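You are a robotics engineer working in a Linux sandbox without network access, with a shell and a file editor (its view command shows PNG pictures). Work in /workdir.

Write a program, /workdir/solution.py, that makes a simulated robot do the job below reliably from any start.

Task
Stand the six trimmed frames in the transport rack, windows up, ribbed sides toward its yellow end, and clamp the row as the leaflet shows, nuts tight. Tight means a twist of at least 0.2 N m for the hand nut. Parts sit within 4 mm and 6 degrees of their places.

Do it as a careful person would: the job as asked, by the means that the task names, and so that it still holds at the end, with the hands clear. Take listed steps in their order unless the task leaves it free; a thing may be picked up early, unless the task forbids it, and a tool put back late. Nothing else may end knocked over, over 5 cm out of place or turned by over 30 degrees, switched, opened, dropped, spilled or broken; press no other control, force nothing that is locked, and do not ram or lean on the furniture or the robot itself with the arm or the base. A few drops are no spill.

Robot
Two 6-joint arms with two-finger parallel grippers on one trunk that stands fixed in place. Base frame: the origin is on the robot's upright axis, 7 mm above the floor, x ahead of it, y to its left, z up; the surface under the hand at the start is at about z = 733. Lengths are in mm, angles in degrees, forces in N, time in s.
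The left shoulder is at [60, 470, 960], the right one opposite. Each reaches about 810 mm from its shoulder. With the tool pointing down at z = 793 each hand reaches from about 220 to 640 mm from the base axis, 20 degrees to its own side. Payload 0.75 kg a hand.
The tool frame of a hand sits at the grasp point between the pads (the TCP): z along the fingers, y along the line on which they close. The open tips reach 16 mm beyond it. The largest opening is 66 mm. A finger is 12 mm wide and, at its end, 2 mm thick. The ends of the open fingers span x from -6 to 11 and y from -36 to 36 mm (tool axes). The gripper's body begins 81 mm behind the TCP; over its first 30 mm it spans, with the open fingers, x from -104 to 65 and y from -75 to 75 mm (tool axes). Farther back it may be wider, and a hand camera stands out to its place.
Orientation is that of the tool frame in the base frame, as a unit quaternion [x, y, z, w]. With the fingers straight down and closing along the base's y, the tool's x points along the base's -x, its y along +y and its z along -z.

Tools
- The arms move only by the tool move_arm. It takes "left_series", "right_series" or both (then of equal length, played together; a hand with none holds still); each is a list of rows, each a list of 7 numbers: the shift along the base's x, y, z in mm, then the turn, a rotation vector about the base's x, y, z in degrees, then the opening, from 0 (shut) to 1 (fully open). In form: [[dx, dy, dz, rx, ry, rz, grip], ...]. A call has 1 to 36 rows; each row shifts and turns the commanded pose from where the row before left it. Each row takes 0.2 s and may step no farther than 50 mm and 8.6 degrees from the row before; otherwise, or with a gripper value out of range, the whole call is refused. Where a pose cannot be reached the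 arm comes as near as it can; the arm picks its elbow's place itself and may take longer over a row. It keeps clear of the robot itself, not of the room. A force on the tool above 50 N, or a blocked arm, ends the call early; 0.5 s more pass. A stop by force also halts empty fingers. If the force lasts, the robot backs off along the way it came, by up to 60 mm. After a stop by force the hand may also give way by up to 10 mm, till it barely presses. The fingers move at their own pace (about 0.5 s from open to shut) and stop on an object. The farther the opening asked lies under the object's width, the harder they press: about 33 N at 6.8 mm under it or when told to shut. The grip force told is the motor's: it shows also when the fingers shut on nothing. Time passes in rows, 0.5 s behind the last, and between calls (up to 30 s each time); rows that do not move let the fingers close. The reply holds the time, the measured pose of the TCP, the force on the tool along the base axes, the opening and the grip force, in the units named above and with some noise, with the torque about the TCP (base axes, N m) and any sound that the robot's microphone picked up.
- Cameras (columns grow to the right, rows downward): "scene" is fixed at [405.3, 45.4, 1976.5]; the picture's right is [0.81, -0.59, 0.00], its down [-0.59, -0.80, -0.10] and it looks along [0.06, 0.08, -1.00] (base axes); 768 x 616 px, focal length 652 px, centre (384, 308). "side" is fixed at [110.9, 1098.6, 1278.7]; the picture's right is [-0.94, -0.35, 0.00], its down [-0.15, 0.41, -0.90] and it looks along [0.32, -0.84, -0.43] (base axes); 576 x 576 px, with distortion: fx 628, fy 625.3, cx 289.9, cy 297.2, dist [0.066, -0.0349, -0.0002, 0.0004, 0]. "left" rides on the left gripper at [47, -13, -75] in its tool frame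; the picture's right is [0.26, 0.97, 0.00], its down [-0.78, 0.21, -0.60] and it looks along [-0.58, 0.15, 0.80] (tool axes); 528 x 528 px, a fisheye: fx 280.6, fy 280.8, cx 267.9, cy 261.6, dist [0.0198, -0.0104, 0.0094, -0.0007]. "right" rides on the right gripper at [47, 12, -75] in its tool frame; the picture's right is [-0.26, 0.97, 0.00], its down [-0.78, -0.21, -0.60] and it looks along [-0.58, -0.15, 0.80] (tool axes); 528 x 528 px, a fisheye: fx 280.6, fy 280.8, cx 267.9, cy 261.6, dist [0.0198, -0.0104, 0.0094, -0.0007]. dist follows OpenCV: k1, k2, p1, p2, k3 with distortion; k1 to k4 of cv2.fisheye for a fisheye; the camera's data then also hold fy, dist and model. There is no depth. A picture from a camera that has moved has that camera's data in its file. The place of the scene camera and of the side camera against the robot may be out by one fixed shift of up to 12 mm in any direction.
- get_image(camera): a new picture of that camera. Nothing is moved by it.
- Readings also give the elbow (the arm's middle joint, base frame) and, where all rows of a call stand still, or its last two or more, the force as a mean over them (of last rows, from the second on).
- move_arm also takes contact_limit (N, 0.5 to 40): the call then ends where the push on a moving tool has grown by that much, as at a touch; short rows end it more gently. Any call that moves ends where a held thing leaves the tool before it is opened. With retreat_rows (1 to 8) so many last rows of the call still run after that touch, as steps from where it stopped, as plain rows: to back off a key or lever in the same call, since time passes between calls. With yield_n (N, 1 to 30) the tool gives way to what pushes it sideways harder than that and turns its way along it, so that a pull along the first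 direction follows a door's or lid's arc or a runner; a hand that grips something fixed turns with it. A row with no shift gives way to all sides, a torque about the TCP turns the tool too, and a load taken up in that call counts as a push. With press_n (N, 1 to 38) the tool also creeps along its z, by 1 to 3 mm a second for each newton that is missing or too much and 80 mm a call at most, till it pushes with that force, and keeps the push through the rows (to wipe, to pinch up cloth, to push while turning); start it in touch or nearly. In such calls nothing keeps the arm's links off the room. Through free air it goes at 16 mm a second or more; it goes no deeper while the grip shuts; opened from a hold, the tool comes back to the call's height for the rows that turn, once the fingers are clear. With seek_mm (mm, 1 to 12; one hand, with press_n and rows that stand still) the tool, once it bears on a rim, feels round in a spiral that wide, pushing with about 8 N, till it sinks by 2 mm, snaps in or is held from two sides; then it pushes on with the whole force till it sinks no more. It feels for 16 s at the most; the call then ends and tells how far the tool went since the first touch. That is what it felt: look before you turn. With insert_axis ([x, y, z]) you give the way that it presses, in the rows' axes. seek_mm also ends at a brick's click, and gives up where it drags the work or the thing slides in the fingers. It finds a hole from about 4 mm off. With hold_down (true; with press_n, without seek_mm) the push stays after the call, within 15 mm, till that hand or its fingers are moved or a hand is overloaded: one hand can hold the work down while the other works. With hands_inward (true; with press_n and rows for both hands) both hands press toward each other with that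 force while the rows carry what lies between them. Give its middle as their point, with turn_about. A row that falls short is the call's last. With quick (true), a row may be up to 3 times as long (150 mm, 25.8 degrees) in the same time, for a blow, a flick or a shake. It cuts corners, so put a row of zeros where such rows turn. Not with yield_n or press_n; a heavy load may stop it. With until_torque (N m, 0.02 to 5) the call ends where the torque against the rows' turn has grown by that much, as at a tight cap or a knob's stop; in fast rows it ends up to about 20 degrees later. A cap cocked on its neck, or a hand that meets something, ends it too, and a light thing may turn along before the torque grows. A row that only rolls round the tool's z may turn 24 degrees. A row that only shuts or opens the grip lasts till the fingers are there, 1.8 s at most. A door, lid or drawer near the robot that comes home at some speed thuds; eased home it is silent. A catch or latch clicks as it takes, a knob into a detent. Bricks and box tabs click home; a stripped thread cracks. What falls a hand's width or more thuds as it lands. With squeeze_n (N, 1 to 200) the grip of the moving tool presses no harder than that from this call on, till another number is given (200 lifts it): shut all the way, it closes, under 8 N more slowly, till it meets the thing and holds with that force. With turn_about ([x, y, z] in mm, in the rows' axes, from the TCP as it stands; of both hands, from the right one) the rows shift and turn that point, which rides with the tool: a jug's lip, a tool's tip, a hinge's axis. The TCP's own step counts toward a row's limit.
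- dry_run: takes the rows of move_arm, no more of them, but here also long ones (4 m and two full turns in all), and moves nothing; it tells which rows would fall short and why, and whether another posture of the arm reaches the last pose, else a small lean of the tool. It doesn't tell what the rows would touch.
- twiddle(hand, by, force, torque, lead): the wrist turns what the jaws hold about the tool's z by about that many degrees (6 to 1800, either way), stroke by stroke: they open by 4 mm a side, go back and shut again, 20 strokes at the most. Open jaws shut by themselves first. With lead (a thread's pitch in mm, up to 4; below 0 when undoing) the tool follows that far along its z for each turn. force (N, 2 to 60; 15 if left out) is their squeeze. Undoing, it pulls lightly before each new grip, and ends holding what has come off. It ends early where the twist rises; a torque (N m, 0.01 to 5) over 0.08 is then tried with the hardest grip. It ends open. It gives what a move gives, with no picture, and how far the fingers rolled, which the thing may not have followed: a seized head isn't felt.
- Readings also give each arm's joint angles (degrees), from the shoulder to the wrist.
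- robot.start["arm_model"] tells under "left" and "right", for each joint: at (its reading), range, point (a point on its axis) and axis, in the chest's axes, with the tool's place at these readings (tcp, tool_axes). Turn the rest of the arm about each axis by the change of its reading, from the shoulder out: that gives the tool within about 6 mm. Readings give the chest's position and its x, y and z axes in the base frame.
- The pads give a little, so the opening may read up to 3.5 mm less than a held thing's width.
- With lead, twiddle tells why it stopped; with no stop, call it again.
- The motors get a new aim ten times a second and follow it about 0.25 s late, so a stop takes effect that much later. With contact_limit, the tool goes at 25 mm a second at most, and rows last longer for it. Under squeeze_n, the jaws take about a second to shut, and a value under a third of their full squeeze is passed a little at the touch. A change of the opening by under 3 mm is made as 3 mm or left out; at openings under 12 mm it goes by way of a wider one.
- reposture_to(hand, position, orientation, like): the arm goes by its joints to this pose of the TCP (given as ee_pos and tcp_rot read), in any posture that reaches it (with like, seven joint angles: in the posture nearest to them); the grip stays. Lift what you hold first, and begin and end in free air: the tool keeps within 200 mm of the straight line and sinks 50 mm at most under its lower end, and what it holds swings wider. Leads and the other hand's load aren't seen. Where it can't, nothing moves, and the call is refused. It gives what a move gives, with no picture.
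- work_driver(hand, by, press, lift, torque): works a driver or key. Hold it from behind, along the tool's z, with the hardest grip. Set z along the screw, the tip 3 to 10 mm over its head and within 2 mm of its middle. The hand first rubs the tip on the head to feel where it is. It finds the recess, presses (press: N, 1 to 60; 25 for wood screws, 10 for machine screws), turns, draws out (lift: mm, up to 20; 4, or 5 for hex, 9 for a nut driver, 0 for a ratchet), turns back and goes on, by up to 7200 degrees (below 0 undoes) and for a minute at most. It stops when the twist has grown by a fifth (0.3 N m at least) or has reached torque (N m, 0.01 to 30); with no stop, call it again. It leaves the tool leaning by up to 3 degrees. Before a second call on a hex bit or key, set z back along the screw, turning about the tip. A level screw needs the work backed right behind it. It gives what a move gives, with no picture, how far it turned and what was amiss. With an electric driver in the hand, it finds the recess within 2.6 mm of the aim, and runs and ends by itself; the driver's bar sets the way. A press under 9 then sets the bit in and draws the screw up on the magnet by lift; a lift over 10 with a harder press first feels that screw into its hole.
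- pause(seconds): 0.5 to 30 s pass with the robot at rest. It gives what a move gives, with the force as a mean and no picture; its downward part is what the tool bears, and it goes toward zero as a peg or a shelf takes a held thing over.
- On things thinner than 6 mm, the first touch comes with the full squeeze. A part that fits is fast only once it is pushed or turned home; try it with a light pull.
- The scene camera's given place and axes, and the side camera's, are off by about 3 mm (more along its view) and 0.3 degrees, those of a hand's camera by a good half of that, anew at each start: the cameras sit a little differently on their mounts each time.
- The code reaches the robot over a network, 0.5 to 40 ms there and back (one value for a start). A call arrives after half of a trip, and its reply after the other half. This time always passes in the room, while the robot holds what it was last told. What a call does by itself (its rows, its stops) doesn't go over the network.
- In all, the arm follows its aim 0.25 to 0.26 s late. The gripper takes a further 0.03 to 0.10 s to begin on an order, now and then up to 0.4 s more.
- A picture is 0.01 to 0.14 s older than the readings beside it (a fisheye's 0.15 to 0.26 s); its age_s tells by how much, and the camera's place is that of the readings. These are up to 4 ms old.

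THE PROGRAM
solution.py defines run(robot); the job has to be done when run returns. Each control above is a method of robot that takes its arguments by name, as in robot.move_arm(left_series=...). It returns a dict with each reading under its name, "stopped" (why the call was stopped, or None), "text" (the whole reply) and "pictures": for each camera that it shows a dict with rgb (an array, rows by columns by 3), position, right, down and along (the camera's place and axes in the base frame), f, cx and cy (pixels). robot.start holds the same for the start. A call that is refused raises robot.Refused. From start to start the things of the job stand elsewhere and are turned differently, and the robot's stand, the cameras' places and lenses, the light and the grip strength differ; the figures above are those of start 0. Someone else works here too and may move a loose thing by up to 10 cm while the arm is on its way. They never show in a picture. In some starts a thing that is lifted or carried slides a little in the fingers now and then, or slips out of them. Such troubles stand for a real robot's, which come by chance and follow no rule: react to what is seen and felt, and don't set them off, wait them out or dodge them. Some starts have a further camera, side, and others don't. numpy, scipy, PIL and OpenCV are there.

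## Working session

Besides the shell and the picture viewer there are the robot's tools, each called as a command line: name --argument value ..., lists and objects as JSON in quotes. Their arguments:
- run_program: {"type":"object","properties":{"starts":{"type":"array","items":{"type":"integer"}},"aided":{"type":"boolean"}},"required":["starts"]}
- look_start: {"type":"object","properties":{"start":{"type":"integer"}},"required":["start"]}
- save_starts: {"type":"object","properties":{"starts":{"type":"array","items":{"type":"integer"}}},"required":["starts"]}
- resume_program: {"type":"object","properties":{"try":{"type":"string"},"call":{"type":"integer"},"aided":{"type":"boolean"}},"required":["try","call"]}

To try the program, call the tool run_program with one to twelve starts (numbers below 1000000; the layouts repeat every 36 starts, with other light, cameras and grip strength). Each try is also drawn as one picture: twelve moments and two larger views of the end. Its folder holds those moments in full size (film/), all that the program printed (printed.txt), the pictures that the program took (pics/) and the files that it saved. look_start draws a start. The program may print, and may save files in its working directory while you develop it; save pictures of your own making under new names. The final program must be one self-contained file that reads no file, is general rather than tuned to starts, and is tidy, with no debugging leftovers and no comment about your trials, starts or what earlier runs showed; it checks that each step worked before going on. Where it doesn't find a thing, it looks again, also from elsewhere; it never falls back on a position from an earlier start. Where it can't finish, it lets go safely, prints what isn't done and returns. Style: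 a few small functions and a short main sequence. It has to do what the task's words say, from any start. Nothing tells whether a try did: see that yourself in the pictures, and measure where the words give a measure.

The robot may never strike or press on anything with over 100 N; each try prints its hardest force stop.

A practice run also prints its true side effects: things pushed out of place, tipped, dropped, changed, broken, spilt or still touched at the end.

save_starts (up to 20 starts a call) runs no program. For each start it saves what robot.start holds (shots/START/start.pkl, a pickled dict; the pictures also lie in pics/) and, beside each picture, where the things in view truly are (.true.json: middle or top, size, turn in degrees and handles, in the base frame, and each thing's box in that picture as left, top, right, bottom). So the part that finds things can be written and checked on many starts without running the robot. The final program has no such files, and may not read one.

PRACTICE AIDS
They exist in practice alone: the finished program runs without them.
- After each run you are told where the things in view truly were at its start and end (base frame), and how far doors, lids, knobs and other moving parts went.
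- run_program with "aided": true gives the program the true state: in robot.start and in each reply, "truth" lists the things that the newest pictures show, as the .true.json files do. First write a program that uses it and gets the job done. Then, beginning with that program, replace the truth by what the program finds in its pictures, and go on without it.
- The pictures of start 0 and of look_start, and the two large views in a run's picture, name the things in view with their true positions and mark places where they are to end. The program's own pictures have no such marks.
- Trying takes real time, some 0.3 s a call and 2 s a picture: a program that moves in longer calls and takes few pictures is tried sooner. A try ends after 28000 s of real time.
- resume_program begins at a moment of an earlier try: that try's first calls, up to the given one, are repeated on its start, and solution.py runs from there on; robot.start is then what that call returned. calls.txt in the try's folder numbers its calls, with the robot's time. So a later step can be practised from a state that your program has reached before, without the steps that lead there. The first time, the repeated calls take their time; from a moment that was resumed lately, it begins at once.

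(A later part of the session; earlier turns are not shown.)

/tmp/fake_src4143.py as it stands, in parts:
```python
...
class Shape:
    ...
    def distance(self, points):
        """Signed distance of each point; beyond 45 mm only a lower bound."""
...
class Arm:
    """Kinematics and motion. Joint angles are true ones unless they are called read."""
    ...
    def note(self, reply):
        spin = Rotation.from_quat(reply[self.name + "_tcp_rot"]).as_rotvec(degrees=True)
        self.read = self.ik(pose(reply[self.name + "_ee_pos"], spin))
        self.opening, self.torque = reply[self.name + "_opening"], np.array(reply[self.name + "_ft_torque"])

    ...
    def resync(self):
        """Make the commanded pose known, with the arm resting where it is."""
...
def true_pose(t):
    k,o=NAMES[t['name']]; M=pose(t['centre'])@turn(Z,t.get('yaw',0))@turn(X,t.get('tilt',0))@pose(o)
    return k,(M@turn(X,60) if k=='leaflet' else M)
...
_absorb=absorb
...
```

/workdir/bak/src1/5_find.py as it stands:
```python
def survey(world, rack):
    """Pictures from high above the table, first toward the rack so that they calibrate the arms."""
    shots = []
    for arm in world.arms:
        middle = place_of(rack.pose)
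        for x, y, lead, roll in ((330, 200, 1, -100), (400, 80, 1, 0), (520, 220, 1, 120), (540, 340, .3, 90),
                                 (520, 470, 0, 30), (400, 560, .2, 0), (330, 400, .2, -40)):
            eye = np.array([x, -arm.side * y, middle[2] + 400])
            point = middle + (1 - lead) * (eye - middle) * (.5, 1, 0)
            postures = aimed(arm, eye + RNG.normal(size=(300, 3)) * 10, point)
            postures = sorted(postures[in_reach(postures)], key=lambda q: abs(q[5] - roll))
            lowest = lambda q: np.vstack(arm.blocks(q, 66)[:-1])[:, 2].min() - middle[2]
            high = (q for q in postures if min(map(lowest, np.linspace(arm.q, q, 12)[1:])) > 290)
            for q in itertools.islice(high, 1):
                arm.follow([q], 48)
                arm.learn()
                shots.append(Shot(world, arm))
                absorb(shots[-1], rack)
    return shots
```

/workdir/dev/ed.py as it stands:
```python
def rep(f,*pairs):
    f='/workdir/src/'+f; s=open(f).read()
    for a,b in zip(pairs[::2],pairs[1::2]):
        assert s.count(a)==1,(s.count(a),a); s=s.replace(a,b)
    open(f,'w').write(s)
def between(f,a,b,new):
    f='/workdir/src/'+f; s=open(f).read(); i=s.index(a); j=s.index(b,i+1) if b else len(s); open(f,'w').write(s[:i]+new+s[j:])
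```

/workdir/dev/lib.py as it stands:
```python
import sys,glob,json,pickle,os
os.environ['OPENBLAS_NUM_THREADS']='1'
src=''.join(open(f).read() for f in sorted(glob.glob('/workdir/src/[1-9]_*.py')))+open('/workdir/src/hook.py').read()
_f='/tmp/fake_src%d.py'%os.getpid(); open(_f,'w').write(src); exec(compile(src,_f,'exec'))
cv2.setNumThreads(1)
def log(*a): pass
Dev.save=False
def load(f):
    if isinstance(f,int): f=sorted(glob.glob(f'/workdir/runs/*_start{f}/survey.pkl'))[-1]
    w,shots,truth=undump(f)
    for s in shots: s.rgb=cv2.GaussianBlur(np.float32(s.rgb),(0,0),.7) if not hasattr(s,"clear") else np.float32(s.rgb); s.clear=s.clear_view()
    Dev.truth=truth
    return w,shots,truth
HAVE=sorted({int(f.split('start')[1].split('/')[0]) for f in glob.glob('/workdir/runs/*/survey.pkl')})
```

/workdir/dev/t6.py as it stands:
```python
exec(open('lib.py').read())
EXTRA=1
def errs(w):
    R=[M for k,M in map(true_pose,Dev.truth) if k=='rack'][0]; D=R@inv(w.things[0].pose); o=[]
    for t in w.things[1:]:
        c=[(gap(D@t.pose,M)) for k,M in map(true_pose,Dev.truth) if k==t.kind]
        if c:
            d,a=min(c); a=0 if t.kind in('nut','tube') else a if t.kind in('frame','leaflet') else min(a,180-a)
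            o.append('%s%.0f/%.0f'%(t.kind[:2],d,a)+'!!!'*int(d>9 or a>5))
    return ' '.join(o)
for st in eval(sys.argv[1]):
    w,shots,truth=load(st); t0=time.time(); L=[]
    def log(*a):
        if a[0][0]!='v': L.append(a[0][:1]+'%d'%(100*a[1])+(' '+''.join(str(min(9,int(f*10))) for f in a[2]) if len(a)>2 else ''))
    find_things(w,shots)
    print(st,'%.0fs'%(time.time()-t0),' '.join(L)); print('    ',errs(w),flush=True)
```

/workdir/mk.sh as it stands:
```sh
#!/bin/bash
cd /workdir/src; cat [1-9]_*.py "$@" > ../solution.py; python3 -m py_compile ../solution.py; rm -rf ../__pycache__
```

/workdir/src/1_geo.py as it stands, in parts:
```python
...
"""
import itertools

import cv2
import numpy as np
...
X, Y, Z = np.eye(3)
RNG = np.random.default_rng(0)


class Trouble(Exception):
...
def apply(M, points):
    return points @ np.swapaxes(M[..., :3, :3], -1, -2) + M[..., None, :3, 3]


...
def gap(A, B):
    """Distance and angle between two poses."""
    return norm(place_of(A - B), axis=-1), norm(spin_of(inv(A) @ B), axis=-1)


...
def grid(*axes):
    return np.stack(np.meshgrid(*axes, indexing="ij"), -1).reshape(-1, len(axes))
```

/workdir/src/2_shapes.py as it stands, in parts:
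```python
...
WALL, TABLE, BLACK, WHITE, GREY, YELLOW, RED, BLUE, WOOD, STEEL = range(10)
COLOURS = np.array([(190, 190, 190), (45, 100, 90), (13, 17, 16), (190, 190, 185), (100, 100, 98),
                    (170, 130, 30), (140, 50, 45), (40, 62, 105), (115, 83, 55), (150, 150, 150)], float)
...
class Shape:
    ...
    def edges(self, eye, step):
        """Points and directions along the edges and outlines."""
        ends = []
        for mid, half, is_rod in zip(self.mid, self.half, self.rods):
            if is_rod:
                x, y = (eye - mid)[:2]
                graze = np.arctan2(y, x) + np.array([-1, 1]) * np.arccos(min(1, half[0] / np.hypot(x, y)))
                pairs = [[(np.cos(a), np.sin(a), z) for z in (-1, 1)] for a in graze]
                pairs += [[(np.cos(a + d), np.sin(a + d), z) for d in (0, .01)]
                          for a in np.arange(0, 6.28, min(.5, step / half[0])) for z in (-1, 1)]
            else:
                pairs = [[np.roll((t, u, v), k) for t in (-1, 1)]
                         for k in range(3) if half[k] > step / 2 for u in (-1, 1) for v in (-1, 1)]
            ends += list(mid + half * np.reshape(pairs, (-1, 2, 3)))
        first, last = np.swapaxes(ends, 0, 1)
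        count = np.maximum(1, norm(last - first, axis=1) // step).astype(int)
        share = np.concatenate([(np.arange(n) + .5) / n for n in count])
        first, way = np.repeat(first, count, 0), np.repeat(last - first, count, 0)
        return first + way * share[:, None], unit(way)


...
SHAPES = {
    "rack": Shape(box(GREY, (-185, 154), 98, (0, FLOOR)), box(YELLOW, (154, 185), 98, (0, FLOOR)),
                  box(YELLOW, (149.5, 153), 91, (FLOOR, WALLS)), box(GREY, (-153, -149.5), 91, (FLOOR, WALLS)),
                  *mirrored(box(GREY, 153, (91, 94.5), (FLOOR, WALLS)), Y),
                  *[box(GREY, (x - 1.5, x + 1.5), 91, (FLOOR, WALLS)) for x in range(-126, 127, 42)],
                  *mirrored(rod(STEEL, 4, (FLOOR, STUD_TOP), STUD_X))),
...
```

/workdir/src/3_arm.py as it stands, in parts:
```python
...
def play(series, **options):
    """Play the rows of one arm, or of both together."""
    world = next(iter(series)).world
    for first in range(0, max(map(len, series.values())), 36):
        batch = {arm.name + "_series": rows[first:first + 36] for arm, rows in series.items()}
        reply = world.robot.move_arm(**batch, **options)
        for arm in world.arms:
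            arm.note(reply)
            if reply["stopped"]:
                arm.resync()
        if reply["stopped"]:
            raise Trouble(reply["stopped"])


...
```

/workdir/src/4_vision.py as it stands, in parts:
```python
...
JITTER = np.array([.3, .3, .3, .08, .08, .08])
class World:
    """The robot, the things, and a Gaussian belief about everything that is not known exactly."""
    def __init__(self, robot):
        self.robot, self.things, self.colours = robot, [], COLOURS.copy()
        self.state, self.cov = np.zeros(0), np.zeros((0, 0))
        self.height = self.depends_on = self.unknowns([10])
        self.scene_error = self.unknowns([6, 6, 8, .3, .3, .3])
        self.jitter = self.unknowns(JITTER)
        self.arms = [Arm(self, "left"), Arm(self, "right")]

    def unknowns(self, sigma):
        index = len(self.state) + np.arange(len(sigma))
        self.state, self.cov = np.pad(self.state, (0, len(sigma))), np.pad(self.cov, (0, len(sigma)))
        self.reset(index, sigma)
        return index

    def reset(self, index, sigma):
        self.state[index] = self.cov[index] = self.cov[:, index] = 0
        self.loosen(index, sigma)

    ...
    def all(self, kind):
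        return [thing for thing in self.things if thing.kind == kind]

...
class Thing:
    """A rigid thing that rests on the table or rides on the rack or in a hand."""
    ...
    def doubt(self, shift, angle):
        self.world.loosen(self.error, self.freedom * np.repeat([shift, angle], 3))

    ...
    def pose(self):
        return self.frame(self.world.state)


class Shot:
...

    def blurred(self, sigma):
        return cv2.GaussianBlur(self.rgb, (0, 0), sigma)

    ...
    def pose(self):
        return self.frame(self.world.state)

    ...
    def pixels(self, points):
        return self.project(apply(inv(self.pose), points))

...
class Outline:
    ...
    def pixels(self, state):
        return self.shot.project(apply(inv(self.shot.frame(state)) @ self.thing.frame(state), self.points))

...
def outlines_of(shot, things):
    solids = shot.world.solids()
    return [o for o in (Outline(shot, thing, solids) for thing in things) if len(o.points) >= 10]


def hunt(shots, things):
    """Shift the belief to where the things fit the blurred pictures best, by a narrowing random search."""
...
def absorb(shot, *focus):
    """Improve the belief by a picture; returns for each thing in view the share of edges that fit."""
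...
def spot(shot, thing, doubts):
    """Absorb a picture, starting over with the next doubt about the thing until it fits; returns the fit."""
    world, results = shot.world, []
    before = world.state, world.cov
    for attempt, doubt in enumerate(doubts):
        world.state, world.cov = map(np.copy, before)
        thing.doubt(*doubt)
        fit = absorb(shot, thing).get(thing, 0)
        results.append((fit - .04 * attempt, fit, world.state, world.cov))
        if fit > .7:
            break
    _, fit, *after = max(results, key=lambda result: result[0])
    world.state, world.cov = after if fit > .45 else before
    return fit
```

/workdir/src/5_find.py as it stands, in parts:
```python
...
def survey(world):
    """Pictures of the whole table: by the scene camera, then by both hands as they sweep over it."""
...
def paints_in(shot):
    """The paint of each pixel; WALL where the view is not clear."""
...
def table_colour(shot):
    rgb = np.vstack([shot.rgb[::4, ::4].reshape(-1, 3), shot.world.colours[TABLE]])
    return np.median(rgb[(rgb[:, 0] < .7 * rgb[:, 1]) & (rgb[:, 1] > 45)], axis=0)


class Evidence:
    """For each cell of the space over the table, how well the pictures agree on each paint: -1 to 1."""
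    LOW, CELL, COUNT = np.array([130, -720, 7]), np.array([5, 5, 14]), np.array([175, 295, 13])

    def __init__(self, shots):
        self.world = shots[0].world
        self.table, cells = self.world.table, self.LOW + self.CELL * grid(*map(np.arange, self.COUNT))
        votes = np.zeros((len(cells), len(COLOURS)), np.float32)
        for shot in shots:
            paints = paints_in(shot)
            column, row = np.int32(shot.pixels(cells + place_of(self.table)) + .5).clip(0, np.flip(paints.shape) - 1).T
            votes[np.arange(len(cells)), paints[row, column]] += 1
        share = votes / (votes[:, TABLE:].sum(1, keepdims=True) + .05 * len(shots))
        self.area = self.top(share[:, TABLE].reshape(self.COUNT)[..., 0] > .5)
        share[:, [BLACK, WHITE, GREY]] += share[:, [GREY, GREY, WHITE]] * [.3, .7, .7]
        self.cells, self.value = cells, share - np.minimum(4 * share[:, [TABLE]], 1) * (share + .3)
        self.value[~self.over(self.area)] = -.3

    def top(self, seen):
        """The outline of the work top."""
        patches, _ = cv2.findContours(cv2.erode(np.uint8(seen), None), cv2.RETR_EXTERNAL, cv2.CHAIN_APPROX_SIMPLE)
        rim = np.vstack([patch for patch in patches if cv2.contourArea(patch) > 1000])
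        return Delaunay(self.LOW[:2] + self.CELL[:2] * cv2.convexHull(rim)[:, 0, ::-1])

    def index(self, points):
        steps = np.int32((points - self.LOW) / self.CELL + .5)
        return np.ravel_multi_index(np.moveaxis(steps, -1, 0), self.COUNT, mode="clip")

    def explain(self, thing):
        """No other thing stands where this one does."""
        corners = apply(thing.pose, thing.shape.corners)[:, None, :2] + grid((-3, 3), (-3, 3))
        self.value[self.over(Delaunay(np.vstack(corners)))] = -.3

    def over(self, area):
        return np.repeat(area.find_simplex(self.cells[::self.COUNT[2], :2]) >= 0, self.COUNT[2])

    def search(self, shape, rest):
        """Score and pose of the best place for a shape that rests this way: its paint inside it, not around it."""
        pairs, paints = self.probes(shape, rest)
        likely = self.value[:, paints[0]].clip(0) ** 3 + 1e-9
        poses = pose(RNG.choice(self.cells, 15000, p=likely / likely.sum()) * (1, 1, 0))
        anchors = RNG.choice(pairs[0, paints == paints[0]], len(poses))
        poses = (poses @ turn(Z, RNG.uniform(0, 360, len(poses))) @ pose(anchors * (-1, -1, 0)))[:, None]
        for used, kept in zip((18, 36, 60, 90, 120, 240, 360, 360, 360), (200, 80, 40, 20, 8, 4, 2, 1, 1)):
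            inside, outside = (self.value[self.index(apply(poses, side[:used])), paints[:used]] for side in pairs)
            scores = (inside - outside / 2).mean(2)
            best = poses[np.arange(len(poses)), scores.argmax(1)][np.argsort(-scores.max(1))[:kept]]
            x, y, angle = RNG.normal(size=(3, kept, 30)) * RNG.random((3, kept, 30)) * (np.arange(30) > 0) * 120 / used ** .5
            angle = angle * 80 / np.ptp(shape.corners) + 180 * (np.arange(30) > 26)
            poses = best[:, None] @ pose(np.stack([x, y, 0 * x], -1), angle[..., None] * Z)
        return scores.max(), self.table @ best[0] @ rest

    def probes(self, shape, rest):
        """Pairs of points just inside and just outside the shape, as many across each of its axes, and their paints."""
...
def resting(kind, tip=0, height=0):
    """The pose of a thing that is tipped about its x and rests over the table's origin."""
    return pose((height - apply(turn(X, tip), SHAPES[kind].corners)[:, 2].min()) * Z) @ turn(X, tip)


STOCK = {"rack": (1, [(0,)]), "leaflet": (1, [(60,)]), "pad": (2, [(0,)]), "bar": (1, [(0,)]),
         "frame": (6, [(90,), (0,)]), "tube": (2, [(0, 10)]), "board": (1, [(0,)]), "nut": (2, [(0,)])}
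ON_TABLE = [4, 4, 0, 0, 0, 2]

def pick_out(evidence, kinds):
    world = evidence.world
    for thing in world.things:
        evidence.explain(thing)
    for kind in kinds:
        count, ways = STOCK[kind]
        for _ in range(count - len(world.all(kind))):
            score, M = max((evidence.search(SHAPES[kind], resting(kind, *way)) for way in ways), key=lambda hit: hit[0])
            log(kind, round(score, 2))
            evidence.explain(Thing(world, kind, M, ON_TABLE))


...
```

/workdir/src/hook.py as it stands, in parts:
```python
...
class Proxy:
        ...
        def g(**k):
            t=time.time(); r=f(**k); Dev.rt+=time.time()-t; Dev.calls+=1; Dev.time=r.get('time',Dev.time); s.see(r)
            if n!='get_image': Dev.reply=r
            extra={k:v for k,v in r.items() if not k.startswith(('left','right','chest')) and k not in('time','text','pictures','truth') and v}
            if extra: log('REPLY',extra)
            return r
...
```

```bash
cd /workdir/src; PYTHONPATH=../dev python3 - <<'E'
from ed import *
between('5_find.py','class Evidence','    def index(self','''class Evidence:
    """For each cell of the space over the table, how well the pictures agree on each paint."""
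    LOW, CELL, COUNT = np.array([130, -720, 7]), np.array([5, 5, 14]), np.array([175, 295, 13])

    def __init__(self, shots):
        self.shots, self.world, self.table = shots, shots[0].world, shots[0].world.table
        self.cells = self.LOW + self.CELL * grid(*map(np.arange, self.COUNT))
        votes = np.zeros((len(self.cells), len(COLOURS)), np.float32)
        for shot in shots:
            paints = paints_in(shot)
            column, row = np.int32(shot.pixels(apply(self.table, self.cells)) + .5).clip(0, np.flip(paints.shape) - 1).T
            votes[np.arange(len(votes)), paints[row, column]] += 1
        share = votes / (votes[:, TABLE:].sum(1, keepdims=True) + .05 * len(shots))
        share[:, [BLACK, WHITE, GREY]] += share[:, [GREY, GREY, WHITE]] * [.3, .7, .7]
        self.value = share - np.minimum(4 * share[:, [TABLE]], 1) * (share + .3)
        bare = cv2.erode(np.uint8(share[:, TABLE].reshape(self.COUNT)[..., 0] > .5), None)
        patches = cv2.findContours(bare, cv2.RETR_EXTERNAL, cv2.CHAIN_APPROX_SIMPLE)[0]
        rim = np.vstack([patch[:, 0, ::-1] for patch in patches if cv2.contourArea(patch) > 1000])
        self.rim = self.LOW[:2] + self.CELL[:2] * rim

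    def vacant(self):
        """For each cell: is it over the work top and not over a known thing?"""
        plan = np.zeros(self.COUNT[:2], np.uint8)
        for area in [self.rim] + [apply(thing.pose, thing.shape.corners)[:, :2] for thing in self.world.things]:
            corners = np.int32((area - self.LOW[:2]) / self.CELL[:2] + .5)
            cv2.fillConvexPoly(plan, cv2.convexHull(corners[:, ::-1].copy()), int(area is self.rim))
        return np.repeat(plan.ravel(), self.COUNT[2])[:, None]

''')
rep('5_find.py','''        """Score and pose of the best place for a shape that rests this way: its paint inside it, not around it."""
        pairs, paints = self.probes(shape, rest)
        likely = self.value[''','''        """Score and pose of the best place for a shape that rests this way: its paint inside it, not around it."""
        value, (pairs, paints) = np.where(self.vacant(), self.value, -.3), self.probes(shape, rest)
        likely = value[''','(self.value[self.index(','(value[self.index(')
between('5_find.py','def pick_out',None,'''TURNED_ROUND = pose(-14 * Z, 180 * Y)


def try_out(shots, kind, M):
    """Fit a thing to the edges near a pose; returns by how many points the fitting edges lead, their share, the pose."""
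    world = shots[0].world
    before, thing = (world.state, world.cov), Thing(world, kind, M, 2 * np.array(ON_TABLE))
    near = sorted(shots, key=lambda shot: gap(shot.pose, M)[0] * bool(shot.arm))[:10]
    hunt(near, [thing])
    fitting = np.concatenate([[False], *[o.fitting() for shot in near for o in outlines_of(shot, [thing])]])
    M = world.things.pop().pose
    world.state, world.cov = before
    return (fitting - .4).sum(), fitting.mean(), M


def pick_out(evidence, kind, guesses=()):
    """Add the most convincing thing of this kind to the world, if there is one."""
    tried = [try_out(evidence.shots, kind, M) for M in guesses]
    while len(tried) < 5 and max(tried, key=first, default=(0, 0))[1] < .55:
        score, M = max((evidence.search(SHAPES[kind], resting(kind, *way)) for way in STOCK[kind][1]), key=first)
        tried.append(try_out(evidence.shots, kind, M) if score > .16 else (-np.inf, 0, M))
    log(kind, max(tried, key=first)[1], [t[1] for t in tried])
    _, share, M = max(tried, key=first)
    if share > .3:
        Thing(evidence.world, kind, M, ON_TABLE)


def find_things(world, shots):
    world.colours[TABLE] = table_colour(shots[0])
    evidence = Evidence(shots[:1])
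    for kind in ("rack", "leaflet"):
        pick_out(evidence, kind)
    fits = [spot(shots[0], thing, [(10, 3)] * 3) for thing in world.things]
    rack = world.things[0]
    for arm in world.arms:
        own = sorted((shot for shot in shots if shot.arm is arm), key=lambda shot: gap(shot.pose, rack.pose)[0])
        hunt(own, world.things)
        fits += [absorb(shot).get(rack, 0) for shot in own]
    evidence = Evidence(shots)
    world.area = Delaunay(evidence.rim)
    for kind, (count, _) in STOCK.items():
        for _ in range(count - len(world.all(kind))):
            pick_out(evidence, kind)
    for frame in world.all("frame"):
        world.things.remove(frame)
        pick_out(evidence, "frame", [frame.pose, frame.pose @ TURNED_ROUND][:1 + int(frame.pose[2, 1] > .7)])
    for shot in shots:
        absorb(shot)
''')
rep('1_geo.py','import itertools\n','import itertools\nimport operator\n','RNG = np.random.default_rng(0)\n','RNG = np.random.default_rng(0)\nfirst = operator.itemgetter(0)\n')
rep('4_vision.py','key=lambda result: result[0]','key=first')
rep('3_arm.py','''for first in range(0, max(map(len, series.values())), 36):
        batch = {arm.name + "_series": rows[first:first + 36]''','''for start in range(0, max(map(len, series.values())), 36):
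        batch = {arm.name + "_series": rows[start:start + 36]''')
rep('2_shapes.py','''        first, last = np.swapaxes(ends, 0, 1)
        count = np.maximum(1, norm(last - first, axis=1) // step).astype(int)''','''        start, end = np.swapaxes(ends, 0, 1)
        count = np.maximum(1, norm(end - start, axis=1) // step).astype(int)''','''        first, way = np.repeat(first, count, 0), np.repeat(last - first, count, 0)
        return first + way''','''        start, way = np.repeat(start, count, 0), np.repeat(end - start, count, 0)
        return start + way''')
E
cd ../dev; python3 t6.py 'HAVE[:7]' > a.txt & python3 t6.py 'HAVE[7:]' > b.txt; wait; cat a.txt b.txt
```

```text
0 26s r94 9 l93 9 p71 7 p67 6 b85 8 f67 6 f80 8 f60 6 f64 6 f63 56 f68 6 t79 7 t91 9 b78 7 n84 8 n81 8 f69 6 f72 7 f62 64 f70 75 f63 64 f69 62
     le1/1 pa3/1 pa2/0 ba2/0 tu5/0 tu4/0 bo5/0 nu3/0 nu3/0 fr4/1 fr3/0 fr3/1 fr4/0 fr3/0 fr4/0
1 49s r89 8 l95 9 p51 44525 p63 46 b44 43423 f55 5 f41 33342 f48 44444 f54 44353 f36 33333 f53 54534 t62 6 t70 7 b49 44444 n53 45544 n55 5 f60 6 f58 545 f53 43544 f68 6 f51 53434 f56 54
     le4/0 pa16/0!!! pa16/0!!! ba577/5!!! tu18/0!!! tu17/0!!! bo13/0!!! nu14/0!!! nu14/0!!! fr15/0!!! fr15/0!!! fr18/0!!! fr10/0!!! fr15/0!!! fr13/0!!!
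2 29s r88 8 l90 9 p69 6 p55 4545 b0 00000 f62 6 f54 55444 f66 6 f58 5 f73 7 f69 6 t72 7 t91 9 b73 7 n65 6 n69 6 f68 6 f69 65 f59 54 f57 55 f76 74 f75 73
     le4/0 pa8/0 pa6/1 tu9/0!!! tu8/0 bo9/1!!! nu8/0 nu8/0 fr8/0 fr8/0 fr6/0 fr8/1 fr8/0 fr6/0
3 29s r90 9 l99 9 p82 8 p85 8 b88 8 f55 5 f66 6 f63 6 f57 43445 f75 7 f74 7 t86 8 t92 9 b89 8 n81 8 n78 7 f66 6 f83 84 f62 6 f58 54555 f62 63 f84 85
     le2/0 pa1/0 pa2/0 ba2/0 tu2/0 tu2/0 bo2/0 nu2/0 nu2/0 fr3/0 fr2/1 fr2/0 fr2/0 fr4/0 fr1/0
4 26s r85 8 l99 9 p71 7 p79 7 b85 8 f65 6 f63 6 f37 33333 f56 5 f67 6 f55 5 t79 7 t94 9 b78 7 n78 7 n75 7 f68 6 f64 6 f65 64 f58 53 f63 64 f64 62
     le11/1!!! pa3/0 pa4/0 ba4/0 tu3/0 tu2/0 bo4/1 nu3/0 nu4/0 fr4/1 fr3/0 fr3/1 fr1/0 fr4/0 fr2/0
5 32s r84 8 l96 9 p84 8 p88 8 b91 9 f72 7 f48 44444 f56 5 f67 6 f69 6 f86 8 t93 9 t93 9 b84 8 n85 8 n73 7 f73 7 f67 63 f69 64 f69 65 f70 75 f84 8
     le6/0 pa3/0 pa3/0 ba3/0 tu4/0 tu3/0 bo3/0 nu3/0 nu3/0 fr2/0 fr3/1 fr2/0 fr1/0 fr3/0 fr4/0
6 52s r96 9 l98 9 p57 5 p51 54434 b0 02001 f45 31241 f33 23222 f56 5 f57 5 f45 43432 f41 34334 t78 7 t80 8 b71 7 n69 6 n57 5 f64 64 f61 63 f69 61 f53 53555 f74 32427 f41 34333
     le9/0 pa9/0 pa7/1 tu8/0 tu9/0 bo9/0 nu12/0!!! nu8/0 fr6/0 fr9/0!!! fr5/0 fr8/0 fr11/1!!! fr8/0
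8 45s r68 6 l95 9 p86 8 p71 7 b86 8 f58 5 f67 6 f40 43333 f48 44444 f44 43444 f50 44345 t67 6 t71 7 b66 6 n77 7 n65 6 f65 6 f61 6 f50 44544 f55 5455 f54 53444 f52 51244
     pa4/0 pa4/0 ba4/0 tu2/0 tu2/0 bo5/0 nu4/0 nu3/0 fr4/0 fr7/0 fr3/0 fr6/0 fr1/0 fr1/0
13 32s r86 8 l99 29 p88 8 p85 8 b89 8 f60 44556 f72 7 f42 33334 f57 55 f58 5 f59 5 t94 9 t91 9 b67 6 n83 8 n82 8 f57 5 f69 6 f56 54 f57 53 f77 74 f62 63
     le1/0 pa1/0 pa1/0 ba1/0 tu2/0 tu1/0 bo2/1 nu2/0 nu3/0 fr4/0 fr1/0 fr1/0 fr1/1 fr2/0 fr4/0
18 46s r78 7 l99 9 p55 5455 p56 5 b58 5 f76 447 f70 47 f49 44444 f46 44444 f56 5445 f44 44334 t71 7 t65 6 b59 5 n74 7 n45 43443 f80 8 f67 6 f55 54 f48 43444 f59 5355 f46 43434
     le1/1 pa6/0 pa5/0 ba6/0 tu7/0 tu5/0 bo7/0 nu7/0 nu5/0 fr7/1 fr6/1 fr4/1 fr3/0 fr5/0 fr6/1
23 39s r89 8 l96 9 p61 6 p79 7 b67 6 f67 6 f66 6 f48 34423 f47 44444 f48 42424 f47 44444 t61 6 t61 6 b63 6 n72 7 n56 5 f70 7 f70 7 f57 5455 f55 545 f59 53 f50 43345
     le28/1!!! pa5/0 pa4/1 ba4/0 tu5/0 tu5/0 bo6/0 nu4/0 nu5/0 fr6/0 fr5/0 fr7/0 fr6/1 fr3/0 fr6/1
25 35s r74 7 l98 9 p84 8 p89 8 b84 8 f72 7 f88 8 f48 44444 f62 6 f51 34544 f62 6 t85 8 t85 8 b67 6 n68 6 n79 7 f72 7 f89 8 f61 64 f64 64 f57 55 f57 53
     le5/0 pa2/0 pa2/0 ba3/0 tu3/0 tu3/0 bo4/0 nu4/0 nu4/0 fr2/0 fr2/0 fr3/1 fr2/0 fr2/0 fr3/0
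27 61s r75 7 l89 8 p54 45344 p46 24330 b25 22121 f34 22232 f39 33333 f41 33433 f60 46 f55 225 f33 32323 t61 6 t87 8 b59 55 n57 5 n41 33443 f49 43444 f54 54355 f43 33344 f57 5 f54 50232 f33 33332
     le12/1!!! pa12/1!!! pa16/0!!! tu19/0!!! tu18/0!!! bo15/0!!! nu22/0!!! nu20/0!!! fr15/1!!! fr24/1!!! fr17/0!!! fr17/1!!! fr323/87!!! fr23/1!!!
31 40s r94 9 l98 9 p66 6 p64 6 b94 009 f65 6 f58 55 f49 44544 f51 44445 f57 5 f64 6 t90 9 t85 8 b78 7 n88 8 n90 9 f59 5 f55 55 f63 556 f59 545 f55 54 f63 63
     le7/0 pa0/0 pa1/0 ba590/5!!! tu1/0 tu1/0 bo2/0 nu0/0 nu2/0 fr1/0 fr1/0 fr1/0 fr1/0 fr2/0 fr1/0
```

```bash
cd /workdir/src; PYTHONPATH=../dev python3 - <<'E'
from ed import *
rep('5_find.py','''    before, thing = (world.state, world.cov), Thing(world, kind, M, 2 * np.array(ON_TABLE))
''','''    before, world.cov = (world.state, world.cov), world.cov / 1000
    thing = Thing(world, kind, M, 2 * np.array(ON_TABLE))
''','fitting.mean(), M','fitting.sum() / (len(fitting) + 30), M',
'''        likely = value[:, paints[0]].clip(0) ** 3 + 1e-9''','''        likely = (self.cells[:, 2] <= pairs[0, :, 2].max() + 1) * value[:, paints[0]].clip(0) ** 3 + 1e-9''',
'''    while len(tried) < 5 and max(tried, key=first, default=(0, 0))[1] < .55:''','''    while len(tried) < 5 and max(tried, key=first, default=(0, 0))[1] < .6 - .05 * len(tried):''')
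E
cd ../dev; python3 t6.py 'HAVE[:7]' > a.txt & python3 t6.py 'HAVE[7:]' > b.txt; wait; cat a.txt b.txt
```

```text
0 28s r87 8 l84 48 p74 7 p70 7 b76 7 f55 5 f70 7 f51 55 f61 6 f60 6 f62 6 t78 7 t87 8 b76 7 n73 7 n73 7 f54 55 f69 6 f63 64 f66 65 f59 54 f62 62
     le2/1 pa2/1 pa2/0 ba2/0 tu4/0 tu4/0 bo5/0 nu3/0 nu3/0 fr2/1 fr3/0 fr2/1 fr4/0 fr3/0 fr4/0
1 31s r81 8 l86 8 p74 7 p66 6 b94 9 f52 55 f69 6 f45 443 f53 54 f46 444 f64 6 t75 7 t73 7 b62 6 n54 55 n59 5 f53 55 f70 7 f50 53 f53 54 f53 53 f64 64
     le1/0 pa2/0 pa1/0 ba1/0 tu3/0 tu3/0 bo2/0 nu3/0 nu2/0 fr1/1 fr1/0 fr2/0 fr2/1 fr2/0 fr3/0
2 28s r66 6 l58 5 p61 6 p59 5 b78 7 f60 6 f65 6 f61 6 f57 55 f71 7 f72 7 t65 6 t68 6 b78 7 n70 7 n70 7 f59 5 f65 6 f74 75 f70 74 f75 74 f72 73
     le3/0 pa2/0 pa3/1 ba3/0 tu5/0 tu4/0 bo5/1 nu4/0 nu4/0 fr3/0 fr3/1 fr3/0 fr3/0 fr4/0 fr4/0
3 30s r76 7 l84 8 p67 6 p84 8 b88 8 f53 55 f66 6 f59 5 f49 434 f65 56 f67 6 t79 7 t87 8 b78 7 n74 7 n69 6 f53 55 f77 74 f59 5 f60 64 f73 74 f74 74
     le2/0 pa1/0 pa1/0 ba1/0 tu2/0 tu2/0 bo3/0 nu2/0 nu1/0 fr2/0 fr1/0 fr2/0 fr2/0 fr3/0 fr2/0
4 53s r78 7 l80 8 p76 7 p58 55 b67 6 f73 7 f67 6 f33 32232 f44 2224 f36 33333 f40 3433 t43 4433 t43 4344 b41 4433 n42 4444 n36 33333 f73 7 f68 6 f41 3433 f46 444 f33 31322 f42 4344
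     le1/0 pa3/0 pa1/0 ba3/0 tu2/0 tu2/0 bo2/0 nu2/0 nu12/0!!! fr2/0 fr4/0 fr2/179!!! fr1/180!!! fr2/0 fr11/0!!!
5 39s r59 5 l42 3441 p85 8 p74 7 b90 9 f73 7 f78 37 f39 33333 f50 45 f50 53 f51 54 t80 8 t79 7 b76 7 n64 6 n63 6 f73 7 f77 7 f49 434 f61 65 f58 53 f49 434
     le1/0 pa0/0 pa1/0 ba1/0 tu1/0 tu1/0 bo0/0 nu1/0 nu2/0 fr1/0 fr1/0 fr1/1 fr0/0 fr0/0 fr0/0
6 50s r86 8 l78 117 p72 7 p72 7 b82 8 f55 55 f57 25 f37 32232 f35 22232 f38 33333 f41 4332 t67 6 t63 6 b66 6 n67 6 n63 6 f57 5 f61 6 f50 53 f45 444 f42 3433 f41 2243
     le1/0 pa2/1 pa1/0 ba2/0 tu2/0 tu2/0 bo2/0 nu2/0 nu3/0 fr3/0 fr3/1 fr2/0 fr10/1!!! fr2/180!!! fr3/0
8 43s r59 5 l88 8 p64 6 p73 7 b68 6 f53 55 f51 45 f45 444 f40 3413 f36 33333 f38 33323 t56 5 t64 6 b66 6 n49 444 n55 5 f53 55 f50 54 f53 54 f46 434 f45 434 f38 31333
     pa2/0 pa2/0 ba2/0 tu2/0 tu2/0 bo2/0 nu2/0 nu1/0 fr3/0 fr3/0 fr1/0 fr1/0 fr2/0 fr2/1
13 48s r77 7 l86 18 p84 8 p85 8 b91 9 f46 444 f49 443 f39 33333 f46 444 f40 4333 f41 3444 t75 7 t70 7 b58 5 n51 445 n47 444 f44 4444 f49 444 f50 53 f47 444 f41 4333 f41 4334
     le1/0 pa1/0 pa1/0 ba1/0 tu1/0 tu1/0 bo1/1 nu1/0 nu2/0 fr1/0 fr0/0 fr6/4 fr1/0 fr1/0 fr1/0
18 34s r73 7 l86 8 p67 6 p71 7 b73 7 f53 55 f67 6 f50 54 f46 444 f60 6 f47 444 t54 55 t66 6 b57 5 n65 6 n49 444 f55 5 f67 6 f65 64 f47 444 f61 64 f49 434
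     le1/1 pa2/0 pa1/0 ba1/0 tu2/0 tu2/0 bo3/0 nu1/0 nu3/0 fr2/1 fr3/1 fr1/1 fr2/0 fr2/0 fr2/1
23 57s r76 7 l56 5 p57 5 p74 7 b67 6 f51 55 f55 5 f34 33332 f35 33333 f32 23323 f44 3444 t52 55 t49 444 b31 33223 n23 12121 n26 21222 f52 54 f58 5 f39 32333 f33 33333 f37 33333 f44 4344
     le48/179!!! pa2/0 pa1/1 ba2/1 tu6/0 tu6/0 bo5/0 fr3/1 fr3/0 fr6/1 fr4/1 fr4/0 fr3/0
25 48s r63 46 l71 7 p77 7 p84 8 b88 8 f67 6 f81 38 f34 33333 f53 55 f39 33333 f43 4444 t57 5 t67 6 b62 6 n55 5 n43 3444 f67 6 f81 8 f43 4344 f54 55 f45 434 f43 4244
     le1/0 pa1/0 pa1/0 ba2/0 tu2/0 tu2/0 bo3/0 nu4/0 nu2/0 fr3/0 fr2/0 fr2/1 fr2/0 fr3/0 fr2/0
27 51s r71 7 l80 8 p51 45 p35 33333 b43 4444 f43 4234 f28 22222 f28 22222 f27 22222 f29 22222 f28 22222 t54 55 t44 4444 b43 4334 n36 33333 n34 33233 f43 4442
     le3/1 pa1/1 pa2/1 ba1/0 tu3/0 tu4/0 bo3/0 nu3/0 nu2/0 fr1/0
31 43s r89 8 l82 8 p50 45 p45 444 b55 5 f55 5 f41 4444 f43 4444 f45 4444 f52 45 f54 55 t74 7 t62 6 b52 45 n64 6 n55 5 f55 5 f42 4444 f55 53 f45 4234 f55 53 f53 54
     le2/0 pa1/0 pa1/0 ba2/0 tu2/0 tu2/0 bo2/0 nu1/0 nu1/0 fr1/0 fr1/0 fr1/0 fr1/0 fr1/0 fr1/0
```

```bash
cd /workdir/src; PYTHONPATH=../dev python3 - <<'E'
from ed import *
between('5_find.py','def find_things',None,'''def calibrate(shots, rack):
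    """Fit the arms and the known things to the pictures, forgetting how sure of them one was."""
    rack.world.cov = np.diag(rack.world.first_doubt ** 2 + 1e-8)
    for shot in sorted(shots, key=lambda shot: shot.distance(rack.pose)):
        absorb(shot)


def complete(evidence, kinds):
    for kind in kinds:
        for _ in range(STOCK[kind][0] - len(evidence.world.all(kind))):
            pick_out(evidence, kind)


def find_things(world, shots):
    world.colours[TABLE] = table_colour(shots[0])
    complete(Evidence(shots[:1]), ["rack", "leaflet"])
    for thing in world.things:
        spot(shots[0], thing, [(10, 3)] * 3)
    rack = world.things[0]
    for arm in world.arms:
        own = sorted((shot for shot in shots if shot.arm is arm), key=lambda shot: shot.distance(rack.pose))
        hunt(own, world.things)
        for shot in own:
            absorb(shot)
    complete(Evidence(shots), [kind for kind in STOCK if kind != "frame"])
    calibrate(shots, rack)
    evidence = Evidence(shots)
    world.area = Delaunay(evidence.rim)
    complete(evidence, STOCK)
    for thing in world.things[1:]:
        world.things.remove(thing)
        pick_out(evidence, thing.kind, [thing.pose, thing.pose @ TURNED_ROUND][:1 + int(thing.pose[2, 1] > .9)])
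    calibrate(shots, rack)
''')
rep('5_find.py','gap(shot.pose, M)[0] * bool(shot.arm))[:10]','shot.distance(M))[:10]')
rep('4_vision.py','''    def blurred(self''','''    def distance(self, M):
        """From the hand's camera; the scene camera counts as near to everything."""
        return gap(self.pose, M)[0] if self.arm else 0

    def blurred(self''','self.state, self.cov = np.zeros(0), np.zeros((0, 0))','self.state, self.cov, self.first_doubt = np.zeros(0), np.zeros((0, 0)), []',
'''        self.reset(index, sigma)
        return index''','''        self.first_doubt = np.r_[self.first_doubt, sigma]
        self.reset(index, sigma)
        return index''')
E
cd ../dev; python3 t6.py 'HAVE[:7]' > a.txt & python3 t6.py 'HAVE[7:]' > b.txt; wait; cat a.txt b.txt
```

```text
Traceback (most recent call last):
  File "/workdir/dev/t6.py", line 15, in <module>
    find_things(w,shots)
    ~~~~~~~~~~~^^^^^^^^^
  File "/tmp/fake_src4199.py", line 850, in find_things
    complete(Evidence(shots[:1]), ["rack", "leaflet"])
    ~~~~~~~~^^^^^^^^^^^^^^^^^^^^^^^^^^^^^^^^^^^^^^^^^^
  File "/tmp/fake_src4199.py", line 845, in complete
    pick_out(evidence, kind)
    ~~~~~~~~^^^^^^^^^^^^^^^^
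  File "/tmp/fake_src4199.py", line 828, in pick_out
    tried.append(try_out(evidence.shots, kind, M) if score > .16 else (-np.inf, 0, M))
                 ~~~~~~~^^^^^^^^^^^^^^^^^^^^^^^^^
  File "/tmp/fake_src4199.py", line 814, in try_out
    thing = Thing(world, kind, M, 2 * np.array(ON_TABLE))
  File "/tmp/fake_src4199.py", line 442, in __init__
    self.world, self.kind, self.error, self.seat = world, kind, world.unknowns(sigma), None
                                                                ~~~~~~~~~~~~~~^^^^^^^
  File "/tmp/fake_src4199.py", line 411, in unknowns
    self.first_doubt = np.r_[self.first_doubt, sigma]
                             ^^^^^^^^^^^^^^^^
AttributeError: 'World' object has no attribute 'first_doubt'
Traceback (most recent call last):
  File "/workdir/dev/t6.py", line 15, in <module>
    find_things(w,shots)
    ~~~~~~~~~~~^^^^^^^^^
  File "/tmp/fake_src4198.py", line 850, in find_things
    complete(Evidence(shots[:1]), ["rack", "leaflet"])
    ~~~~~~~~^^^^^^^^^^^^^^^^^^^^^^^^^^^^^^^^^^^^^^^^^^
  File "/tmp/fake_src4198.py", line 845, in complete
    pick_out(evidence, kind)
    ~~~~~~~~^^^^^^^^^^^^^^^^
  File "/tmp/fake_src4198.py", line 828, in pick_out
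    tried.append(try_out(evidence.shots, kind, M) if score > .16 else (-np.inf, 0, M))
                 ~~~~~~~^^^^^^^^^^^^^^^^^^^^^^^^^
  File "/tmp/fake_src4198.py", line 814, in try_out
    thing = Thing(world, kind, M, 2 * np.array(ON_TABLE))
  File "/tmp/fake_src4198.py", line 442, in __init__
    self.world, self.kind, self.error, self.seat = world, kind, world.unknowns(sigma), None
                                                                ~~~~~~~~~~~~~~^^^^^^^
  File "/tmp/fake_src4198.py", line 411, in unknowns
    self.first_doubt = np.r_[self.first_doubt, sigma]
                             ^^^^^^^^^^^^^^^^
AttributeError: 'World' object has no attribute 'first_doubt'
```

```bash
cd /workdir/src; PYTHONPATH=../dev python3 - <<'E'
from ed import *
rep('4_vision.py','self.state, self.cov, self.first_doubt = np.zeros(0), np.zeros((0, 0)), []','self.state, self.cov = np.zeros(0), np.zeros((0, 0))',
'''        self.first_doubt = np.r_[self.first_doubt, sigma]
''','','''        self.arms = [Arm(self, "left"), Arm(self, "right")]
''','''        self.arms = [Arm(self, "left"), Arm(self, "right")]
        self.pose_errors = [self.unknowns(np.zeros(6)) for _ in range(17)]
        self.first_cov = self.cov.copy()
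''','''        self.world, self.kind, self.error, self.seat = world, kind, world.unknowns(sigma), None
''','''        self.world, self.kind, self.seat = world, kind, None
        self.error = next(error for error in world.pose_errors if all(error is not t.error for t in world.things))
''')
rep('5_find.py','''    rack.world.cov = np.diag(rack.world.first_doubt ** 2 + 1e-8)
''','''    rack.world.cov = rack.world.first_cov.copy()
    for thing in rack.world.things:
        thing.doubt(6, 2)
''','before, world.cov = (world.state, world.cov), world.cov / 1000','before, world.cov = (world.state.copy(), world.cov), world.cov / 1000')
E
cd ../dev; cat >> lib.py <<'E'
class FR:
    def __init__(s,i): s.start=pickle.load(open(f'/workdir/shots/{i%36}/start.pkl','rb')); s.t=0
_load=load
def load(f):
    w0,shots,truth=_load(f); w=World(FR(0))
    for s in shots:
        s.world=w; s.arm=s.arm and w.arms[w0.arms.index(s.arm)]; s.postures={w.arms[w0.arms.index(a)]:p for a,p in s.postures.items()}
    return w,shots,truth
E
python3 t6.py 'HAVE[:7]' > a.txt & python3 t6.py 'HAVE[7:]' > b.txt; wait; cat a.txt b.txt | sed 's/^\([0-9]* [0-9]*s\).* l\([0-9]\)/\1 l\2/'
```

```text
0 39s l69 6 p77 7 p78 7 b90 9 t89 8 t91 9 b85 8 n73 7 n75 7 f63 6 f68 6 f66 64 f73 75 f62 64 f66 62
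     le2/1 pa2/1 pa2/0 ba2/0 tu4/0 tu4/0 bo4/0 nu3/0 nu3/0 fr3/1 fr3/0 fr2/1 fr3/0 fr2/1 fr4/0
1 42s l60 6 p81 8 p72 7 b82 8 t82 8 t78 7 b78 7 n65 6 n58 5 f60 6 f83 8 f61 64 f60 64 f78 74 f59 53
     le1/0 pa3/0 pa2/0 ba3/0 tu4/0 tu3/0 bo3/0 nu3/0 nu2/0 fr2/1 fr2/0 fr3/0 fr3/0 fr3/0 fr2/0
2 38s l80 8 p92 9 p83 8 b96 9 t86 8 t88 8 b84 8 n79 7 n76 7 f77 7 f86 8 f80 85 f74 75 f83 84 f80 84
     le2/0 pa2/0 pa3/1 ba3/0 tu5/0 tu5/0 bo4/1 nu4/0 nu4/0 fr3/0 fr3/1 fr3/0 fr3/0 fr4/0 fr5/0
3 43s l62 6 p81 8 p80 8 b85 8 t63 6 t73 7 b59 5 n58 5 n48 444 f54 55 f64 63 f57 5 f48 444 f64 64 f65 64
     le1/0 pa2/0 pa1/0 ba2/0 tu3/0 tu2/0 bo2/0 nu2/0 nu1/0 fr2/0 fr1/0 fr2/0 fr1/0 fr2/0 fr2/0
4 44s l58 5 p65 6 p74 7 b82 8 t60 6 t67 6 b67 6 n59 5 n63 6 f73 7 f56 5 f57 54 f65 65 f57 54 f56 54
     le2/0 pa1/0 pa2/0 ba2/0 tu2/0 tu2/0 bo2/1 nu1/0 nu3/0 fr3/0 fr3/0 fr2/1 fr2/0 fr1/0 fr2/0
5 46s l53 54 p78 7 p79 7 b76 7 t74 7 t71 7 b63 6 n67 6 n63 6 f60 6 f61 64 f76 7 f51 54 f67 64 f56 54
     le2/0 pa1/0 pa1/0 ba1/0 tu1/0 tu1/0 bo1/0 nu1/0 nu2/0 fr2/0 fr2/1 fr2/0 fr0/0 fr1/0 fr0/0
6 47s l54 51 p84 8 p79 7 b86 8 t86 8 t84 8 b85 8 n78 7 n73 7 f50 54 f74 7 f60 65 f66 64 f55 55 f60 63
     le1/0 pa3/1 pa1/0 ba2/0 tu1/0 tu2/0 bo1/0 nu2/0 nu3/0 fr4/0 fr3/1 fr1/0 fr2/0 fr1/180!!! fr2/0
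8 58s l18 11111 p22 21211 p22 12212 b20 11112 f23 11121 f25 21211 f26 22212 f38 12123 f25 12121 f27 11121 t0 00000 t0 00000 b0 00000 n0 00000 n0 00000 f40 32114
     fr37/0!!!
13 43s l63 6 p87 8 p71 7 b85 8 t85 8 t88 8 b78 7 n75 7 n72 7 f66 6 f65 6 f66 64 f59 54 f80 84 f63 64
     le1/0 pa1/0 pa1/0 ba2/0 tu2/0 tu1/0 bo2/1 nu2/0 nu2/0 fr1/0 fr1/1 fr2/0 fr2/0 fr1/0 fr2/0
18 40s l72 7 p90 9 p89 8 b91 9 t83 8 t81 8 b73 7 n72 7 n76 7 f69 6 f72 7 f75 73 f59 54 f80 85 f64 65
     le0/1 pa1/0 pa1/0 ba1/0 tu1/0 tu2/0 bo2/0 nu1/0 nu2/0 fr2/1 fr3/0 fr1/1 fr2/0 fr2/0 fr2/1
23 71s l36 23113 p60 6 p43 4443 b63 6 b42 4443 n68 6 n60 6 f64 65 f56 54 f54 54 f42 4344 f36 33333 f39 33333
     le3/0 pa3/0 pa2/1 ba2/1 bo5/0 nu6/0 nu4/0 fr6/0 fr5/0 fr5/1 fr3/0 fr10/0!!! fr3/0
25 43s l71 7 p91 9 p83 8 b92 9 t76 7 t87 8 b80 8 n71 7 n65 6 f76 7 f83 8 f60 65 f65 64 f70 75 f65 64
     le1/0 pa2/0 pa1/0 ba3/0 tu2/0 tu2/0 bo2/0 nu4/0 nu3/0 fr3/0 fr2/0 fr2/1 fr2/0 fr2/0 fr3/0
27 46s l50 55 p86 8 p78 7 b87 8 t74 7 t55 5 b54 55 n64 6 n67 6 f63 6 f45 434 f79 7 f65 64 f70 74 f66 64
     le3/1 pa2/1 pa3/1 ba2/0 tu4/0 tu5/0 bo4/0 nu5/0 nu5/0 fr2/0 fr4/1 fr2/0 fr4/0 fr5/1 fr4/0
31 40s l77 7 p86 8 p69 6 b94 9 t91 9 t88 8 b83 8 n68 6 n78 7 f77 7 f63 6 f70 74 f64 64 f68 64 f64 64
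     le2/0 pa1/0 pa1/0 ba1/0 tu1/0 tu2/0 bo2/0 nu0/0 nu1/0 fr1/0 fr1/0 fr0/0 fr1/1 fr1/0 fr1/0
```

```bash
cd /workdir/dev; cat > t8.py <<'E'
exec(open('lib.py').read())
C=pickle.load(open('calib.pkl','rb'))
if len(sys.argv)>2: JITTER=JITTER*float(sys.argv[2])
for st in eval(sys.argv[1]):
    w,shots,truth=load(st); P=[true_pose(t) for t in truth]; P.sort(key=lambda p:p[0]!='rack')
    w.colours[TABLE]=table_colour(shots[0]); w.state[w.height]=P[0][1][2,3]-740; w.cov[0,0]=1
    for k,M in P: Thing(w,k,M,[1,1,0,0,0,.5])
    _absorb(shots[0],w.things[0])
    for a in w.arms: hunt([s for s in shots if s.arm is a],w.things)
    for r in range(2):
        J=[];F=[]
        for s in sorted(shots,key=lambda s:s.distance(P[0][1])): f=_absorb(s); J.append(w.state[w.jitter].copy()); F.append(np.concatenate([o.fitting() for o in outlines_of(s,w.things)]).mean())
    w.state[w.jitter]=0
    G=[np.concatenate([o.fitting() for o in outlines_of(s,w.things)]).mean() for s in sorted(shots,key=lambda s:s.distance(P[0][1]))]
    print(st,np.mean(F).round(2),np.mean(G).round(2),np.min(G).round(2),'jit',np.std(J,0),[a.offsets for a in w.arms],[w.state[a.mount_error].round(1) for a in w.arms],w.state[w.scene_error].round(1))
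E
python3 t8.py 8,23,6,3 & python3 t8.py 8,23,6,3 3 > b.txt; wait; cut -c1-60 b.txt
```

```text
8 0.86 0.76 0.46 jit [0.2  0.16 0.18 0.06 0.09 0.15] [array([ 0.18,  0.41, -1.5 , -1.09,  2.24,  1.71]), array([ 0.09,  0.31, -0.4 , -0.08,  0.11, -0.03])] [array([ 3.7,  0.4,  3. , -0.2,  0.2, -0.2]), array([-2.6,  0.9, -3.5, -0.1,  0. ,  0.1])] [-0.5  3.   2.4 -0.1 -0.1  0.3]
23 0.86 0.73 0.46 jit [0.2  0.26 0.19 0.08 0.12 0.13] [array([ 0.09,  0.01, -1.18, -1.21,  1.62,  1.65]), array([ 0.82, -0.06,  0.22, -0.88, -2.65, -1.27])] [array([ 0.3,  0.4,  1.1, -0.3, -0. , -0. ]), array([ 1.1,  4.6, -6.1, -0.4, -0.2,  0.2])] [-2.9  1.4 -6.2  0.2 -0.2 -0.4]
6 0.84 0.64 0.33 jit [0.36 0.32 0.22 0.13 0.17 0.12] [array([-1.77,  0.92, -1.32,  2.85,  3.75, -1.43]), array([-1.3 , -0.3 ,  0.01,  4.51, -0.63,  2.61])] [array([ 2.4,  1.4, -8. , -0.1,  0.1,  0.2]), array([  0.4,   2.5, -10.1,  -0.4,  -0. ,   0.2])] [ 7.5 -3.2 -0.5 -0.1 -0.  -0.8]
3 0.87 0.75 0.36 jit [0.22 0.26 0.33 0.09 0.09 0.09] [array([-0.21, -0.54, -0.01,  1.55, -1.64, -1.23]), array([ 2.31,  0.64, -0.47, -6.44, -1.13,  1.79])] [array([ 1.3,  1.7,  1.4, -0.2, -0.3,  0.1]), array([ 0.8,  3. , -2.6, -0.1,  0.1, -0.3])] [ 3.6 -8.8 -3.6 -0.4  0.1  0.1]
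8 0.87 0.74 0.44 jit [0.39 0.46 0.61 0.07 0.12 0.21] [array(
23 0.86 0.64 0.27 jit [0.61 0.98 0.77 0.13 0.21 0.18] [array
6 0.86 0.5 0.12 jit [1.01 1.02 0.77 0.19 0.21 0.17] [array([
3 0.86 0.6 0.18 jit [0.66 0.92 1.14 0.12 0.12 0.14] [array([
```

```bash
cd /workdir/src; cat > exp3.py <<'E'
_Shot=Shot
def Shot(world,arm=None):
    a=_Shot(world,arm)
    if arm and arm.name=='left':
        r0=arm.read; r=world.robot.pause(seconds=.6)
        for x in world.arms: x.note(r)
        b=_Shot(world,arm); g=[np.uint8(s.rgb.mean(2)) for s in (a,b)]
        p=cv2.goodFeaturesToTrack(g[0],100,.05,8,mask=a.clear); q=cv2.calcOpticalFlowPyrLK(*g,p,None)[0]
        log(np.median(norm(p-q,axis=2)),arm.read-r0,arm.heading)
    return a
def run(robot):
  try:
    robot=Proxy(robot); world=World(robot)
    for arm in world.arms: arm.resync()
    shots=survey(world)
  except Exception: log(traceback.format_exc()); print(traceback.format_exc()[-800:])
E
../mk.sh hook.py exp3.py
```

```text
(no output)
```

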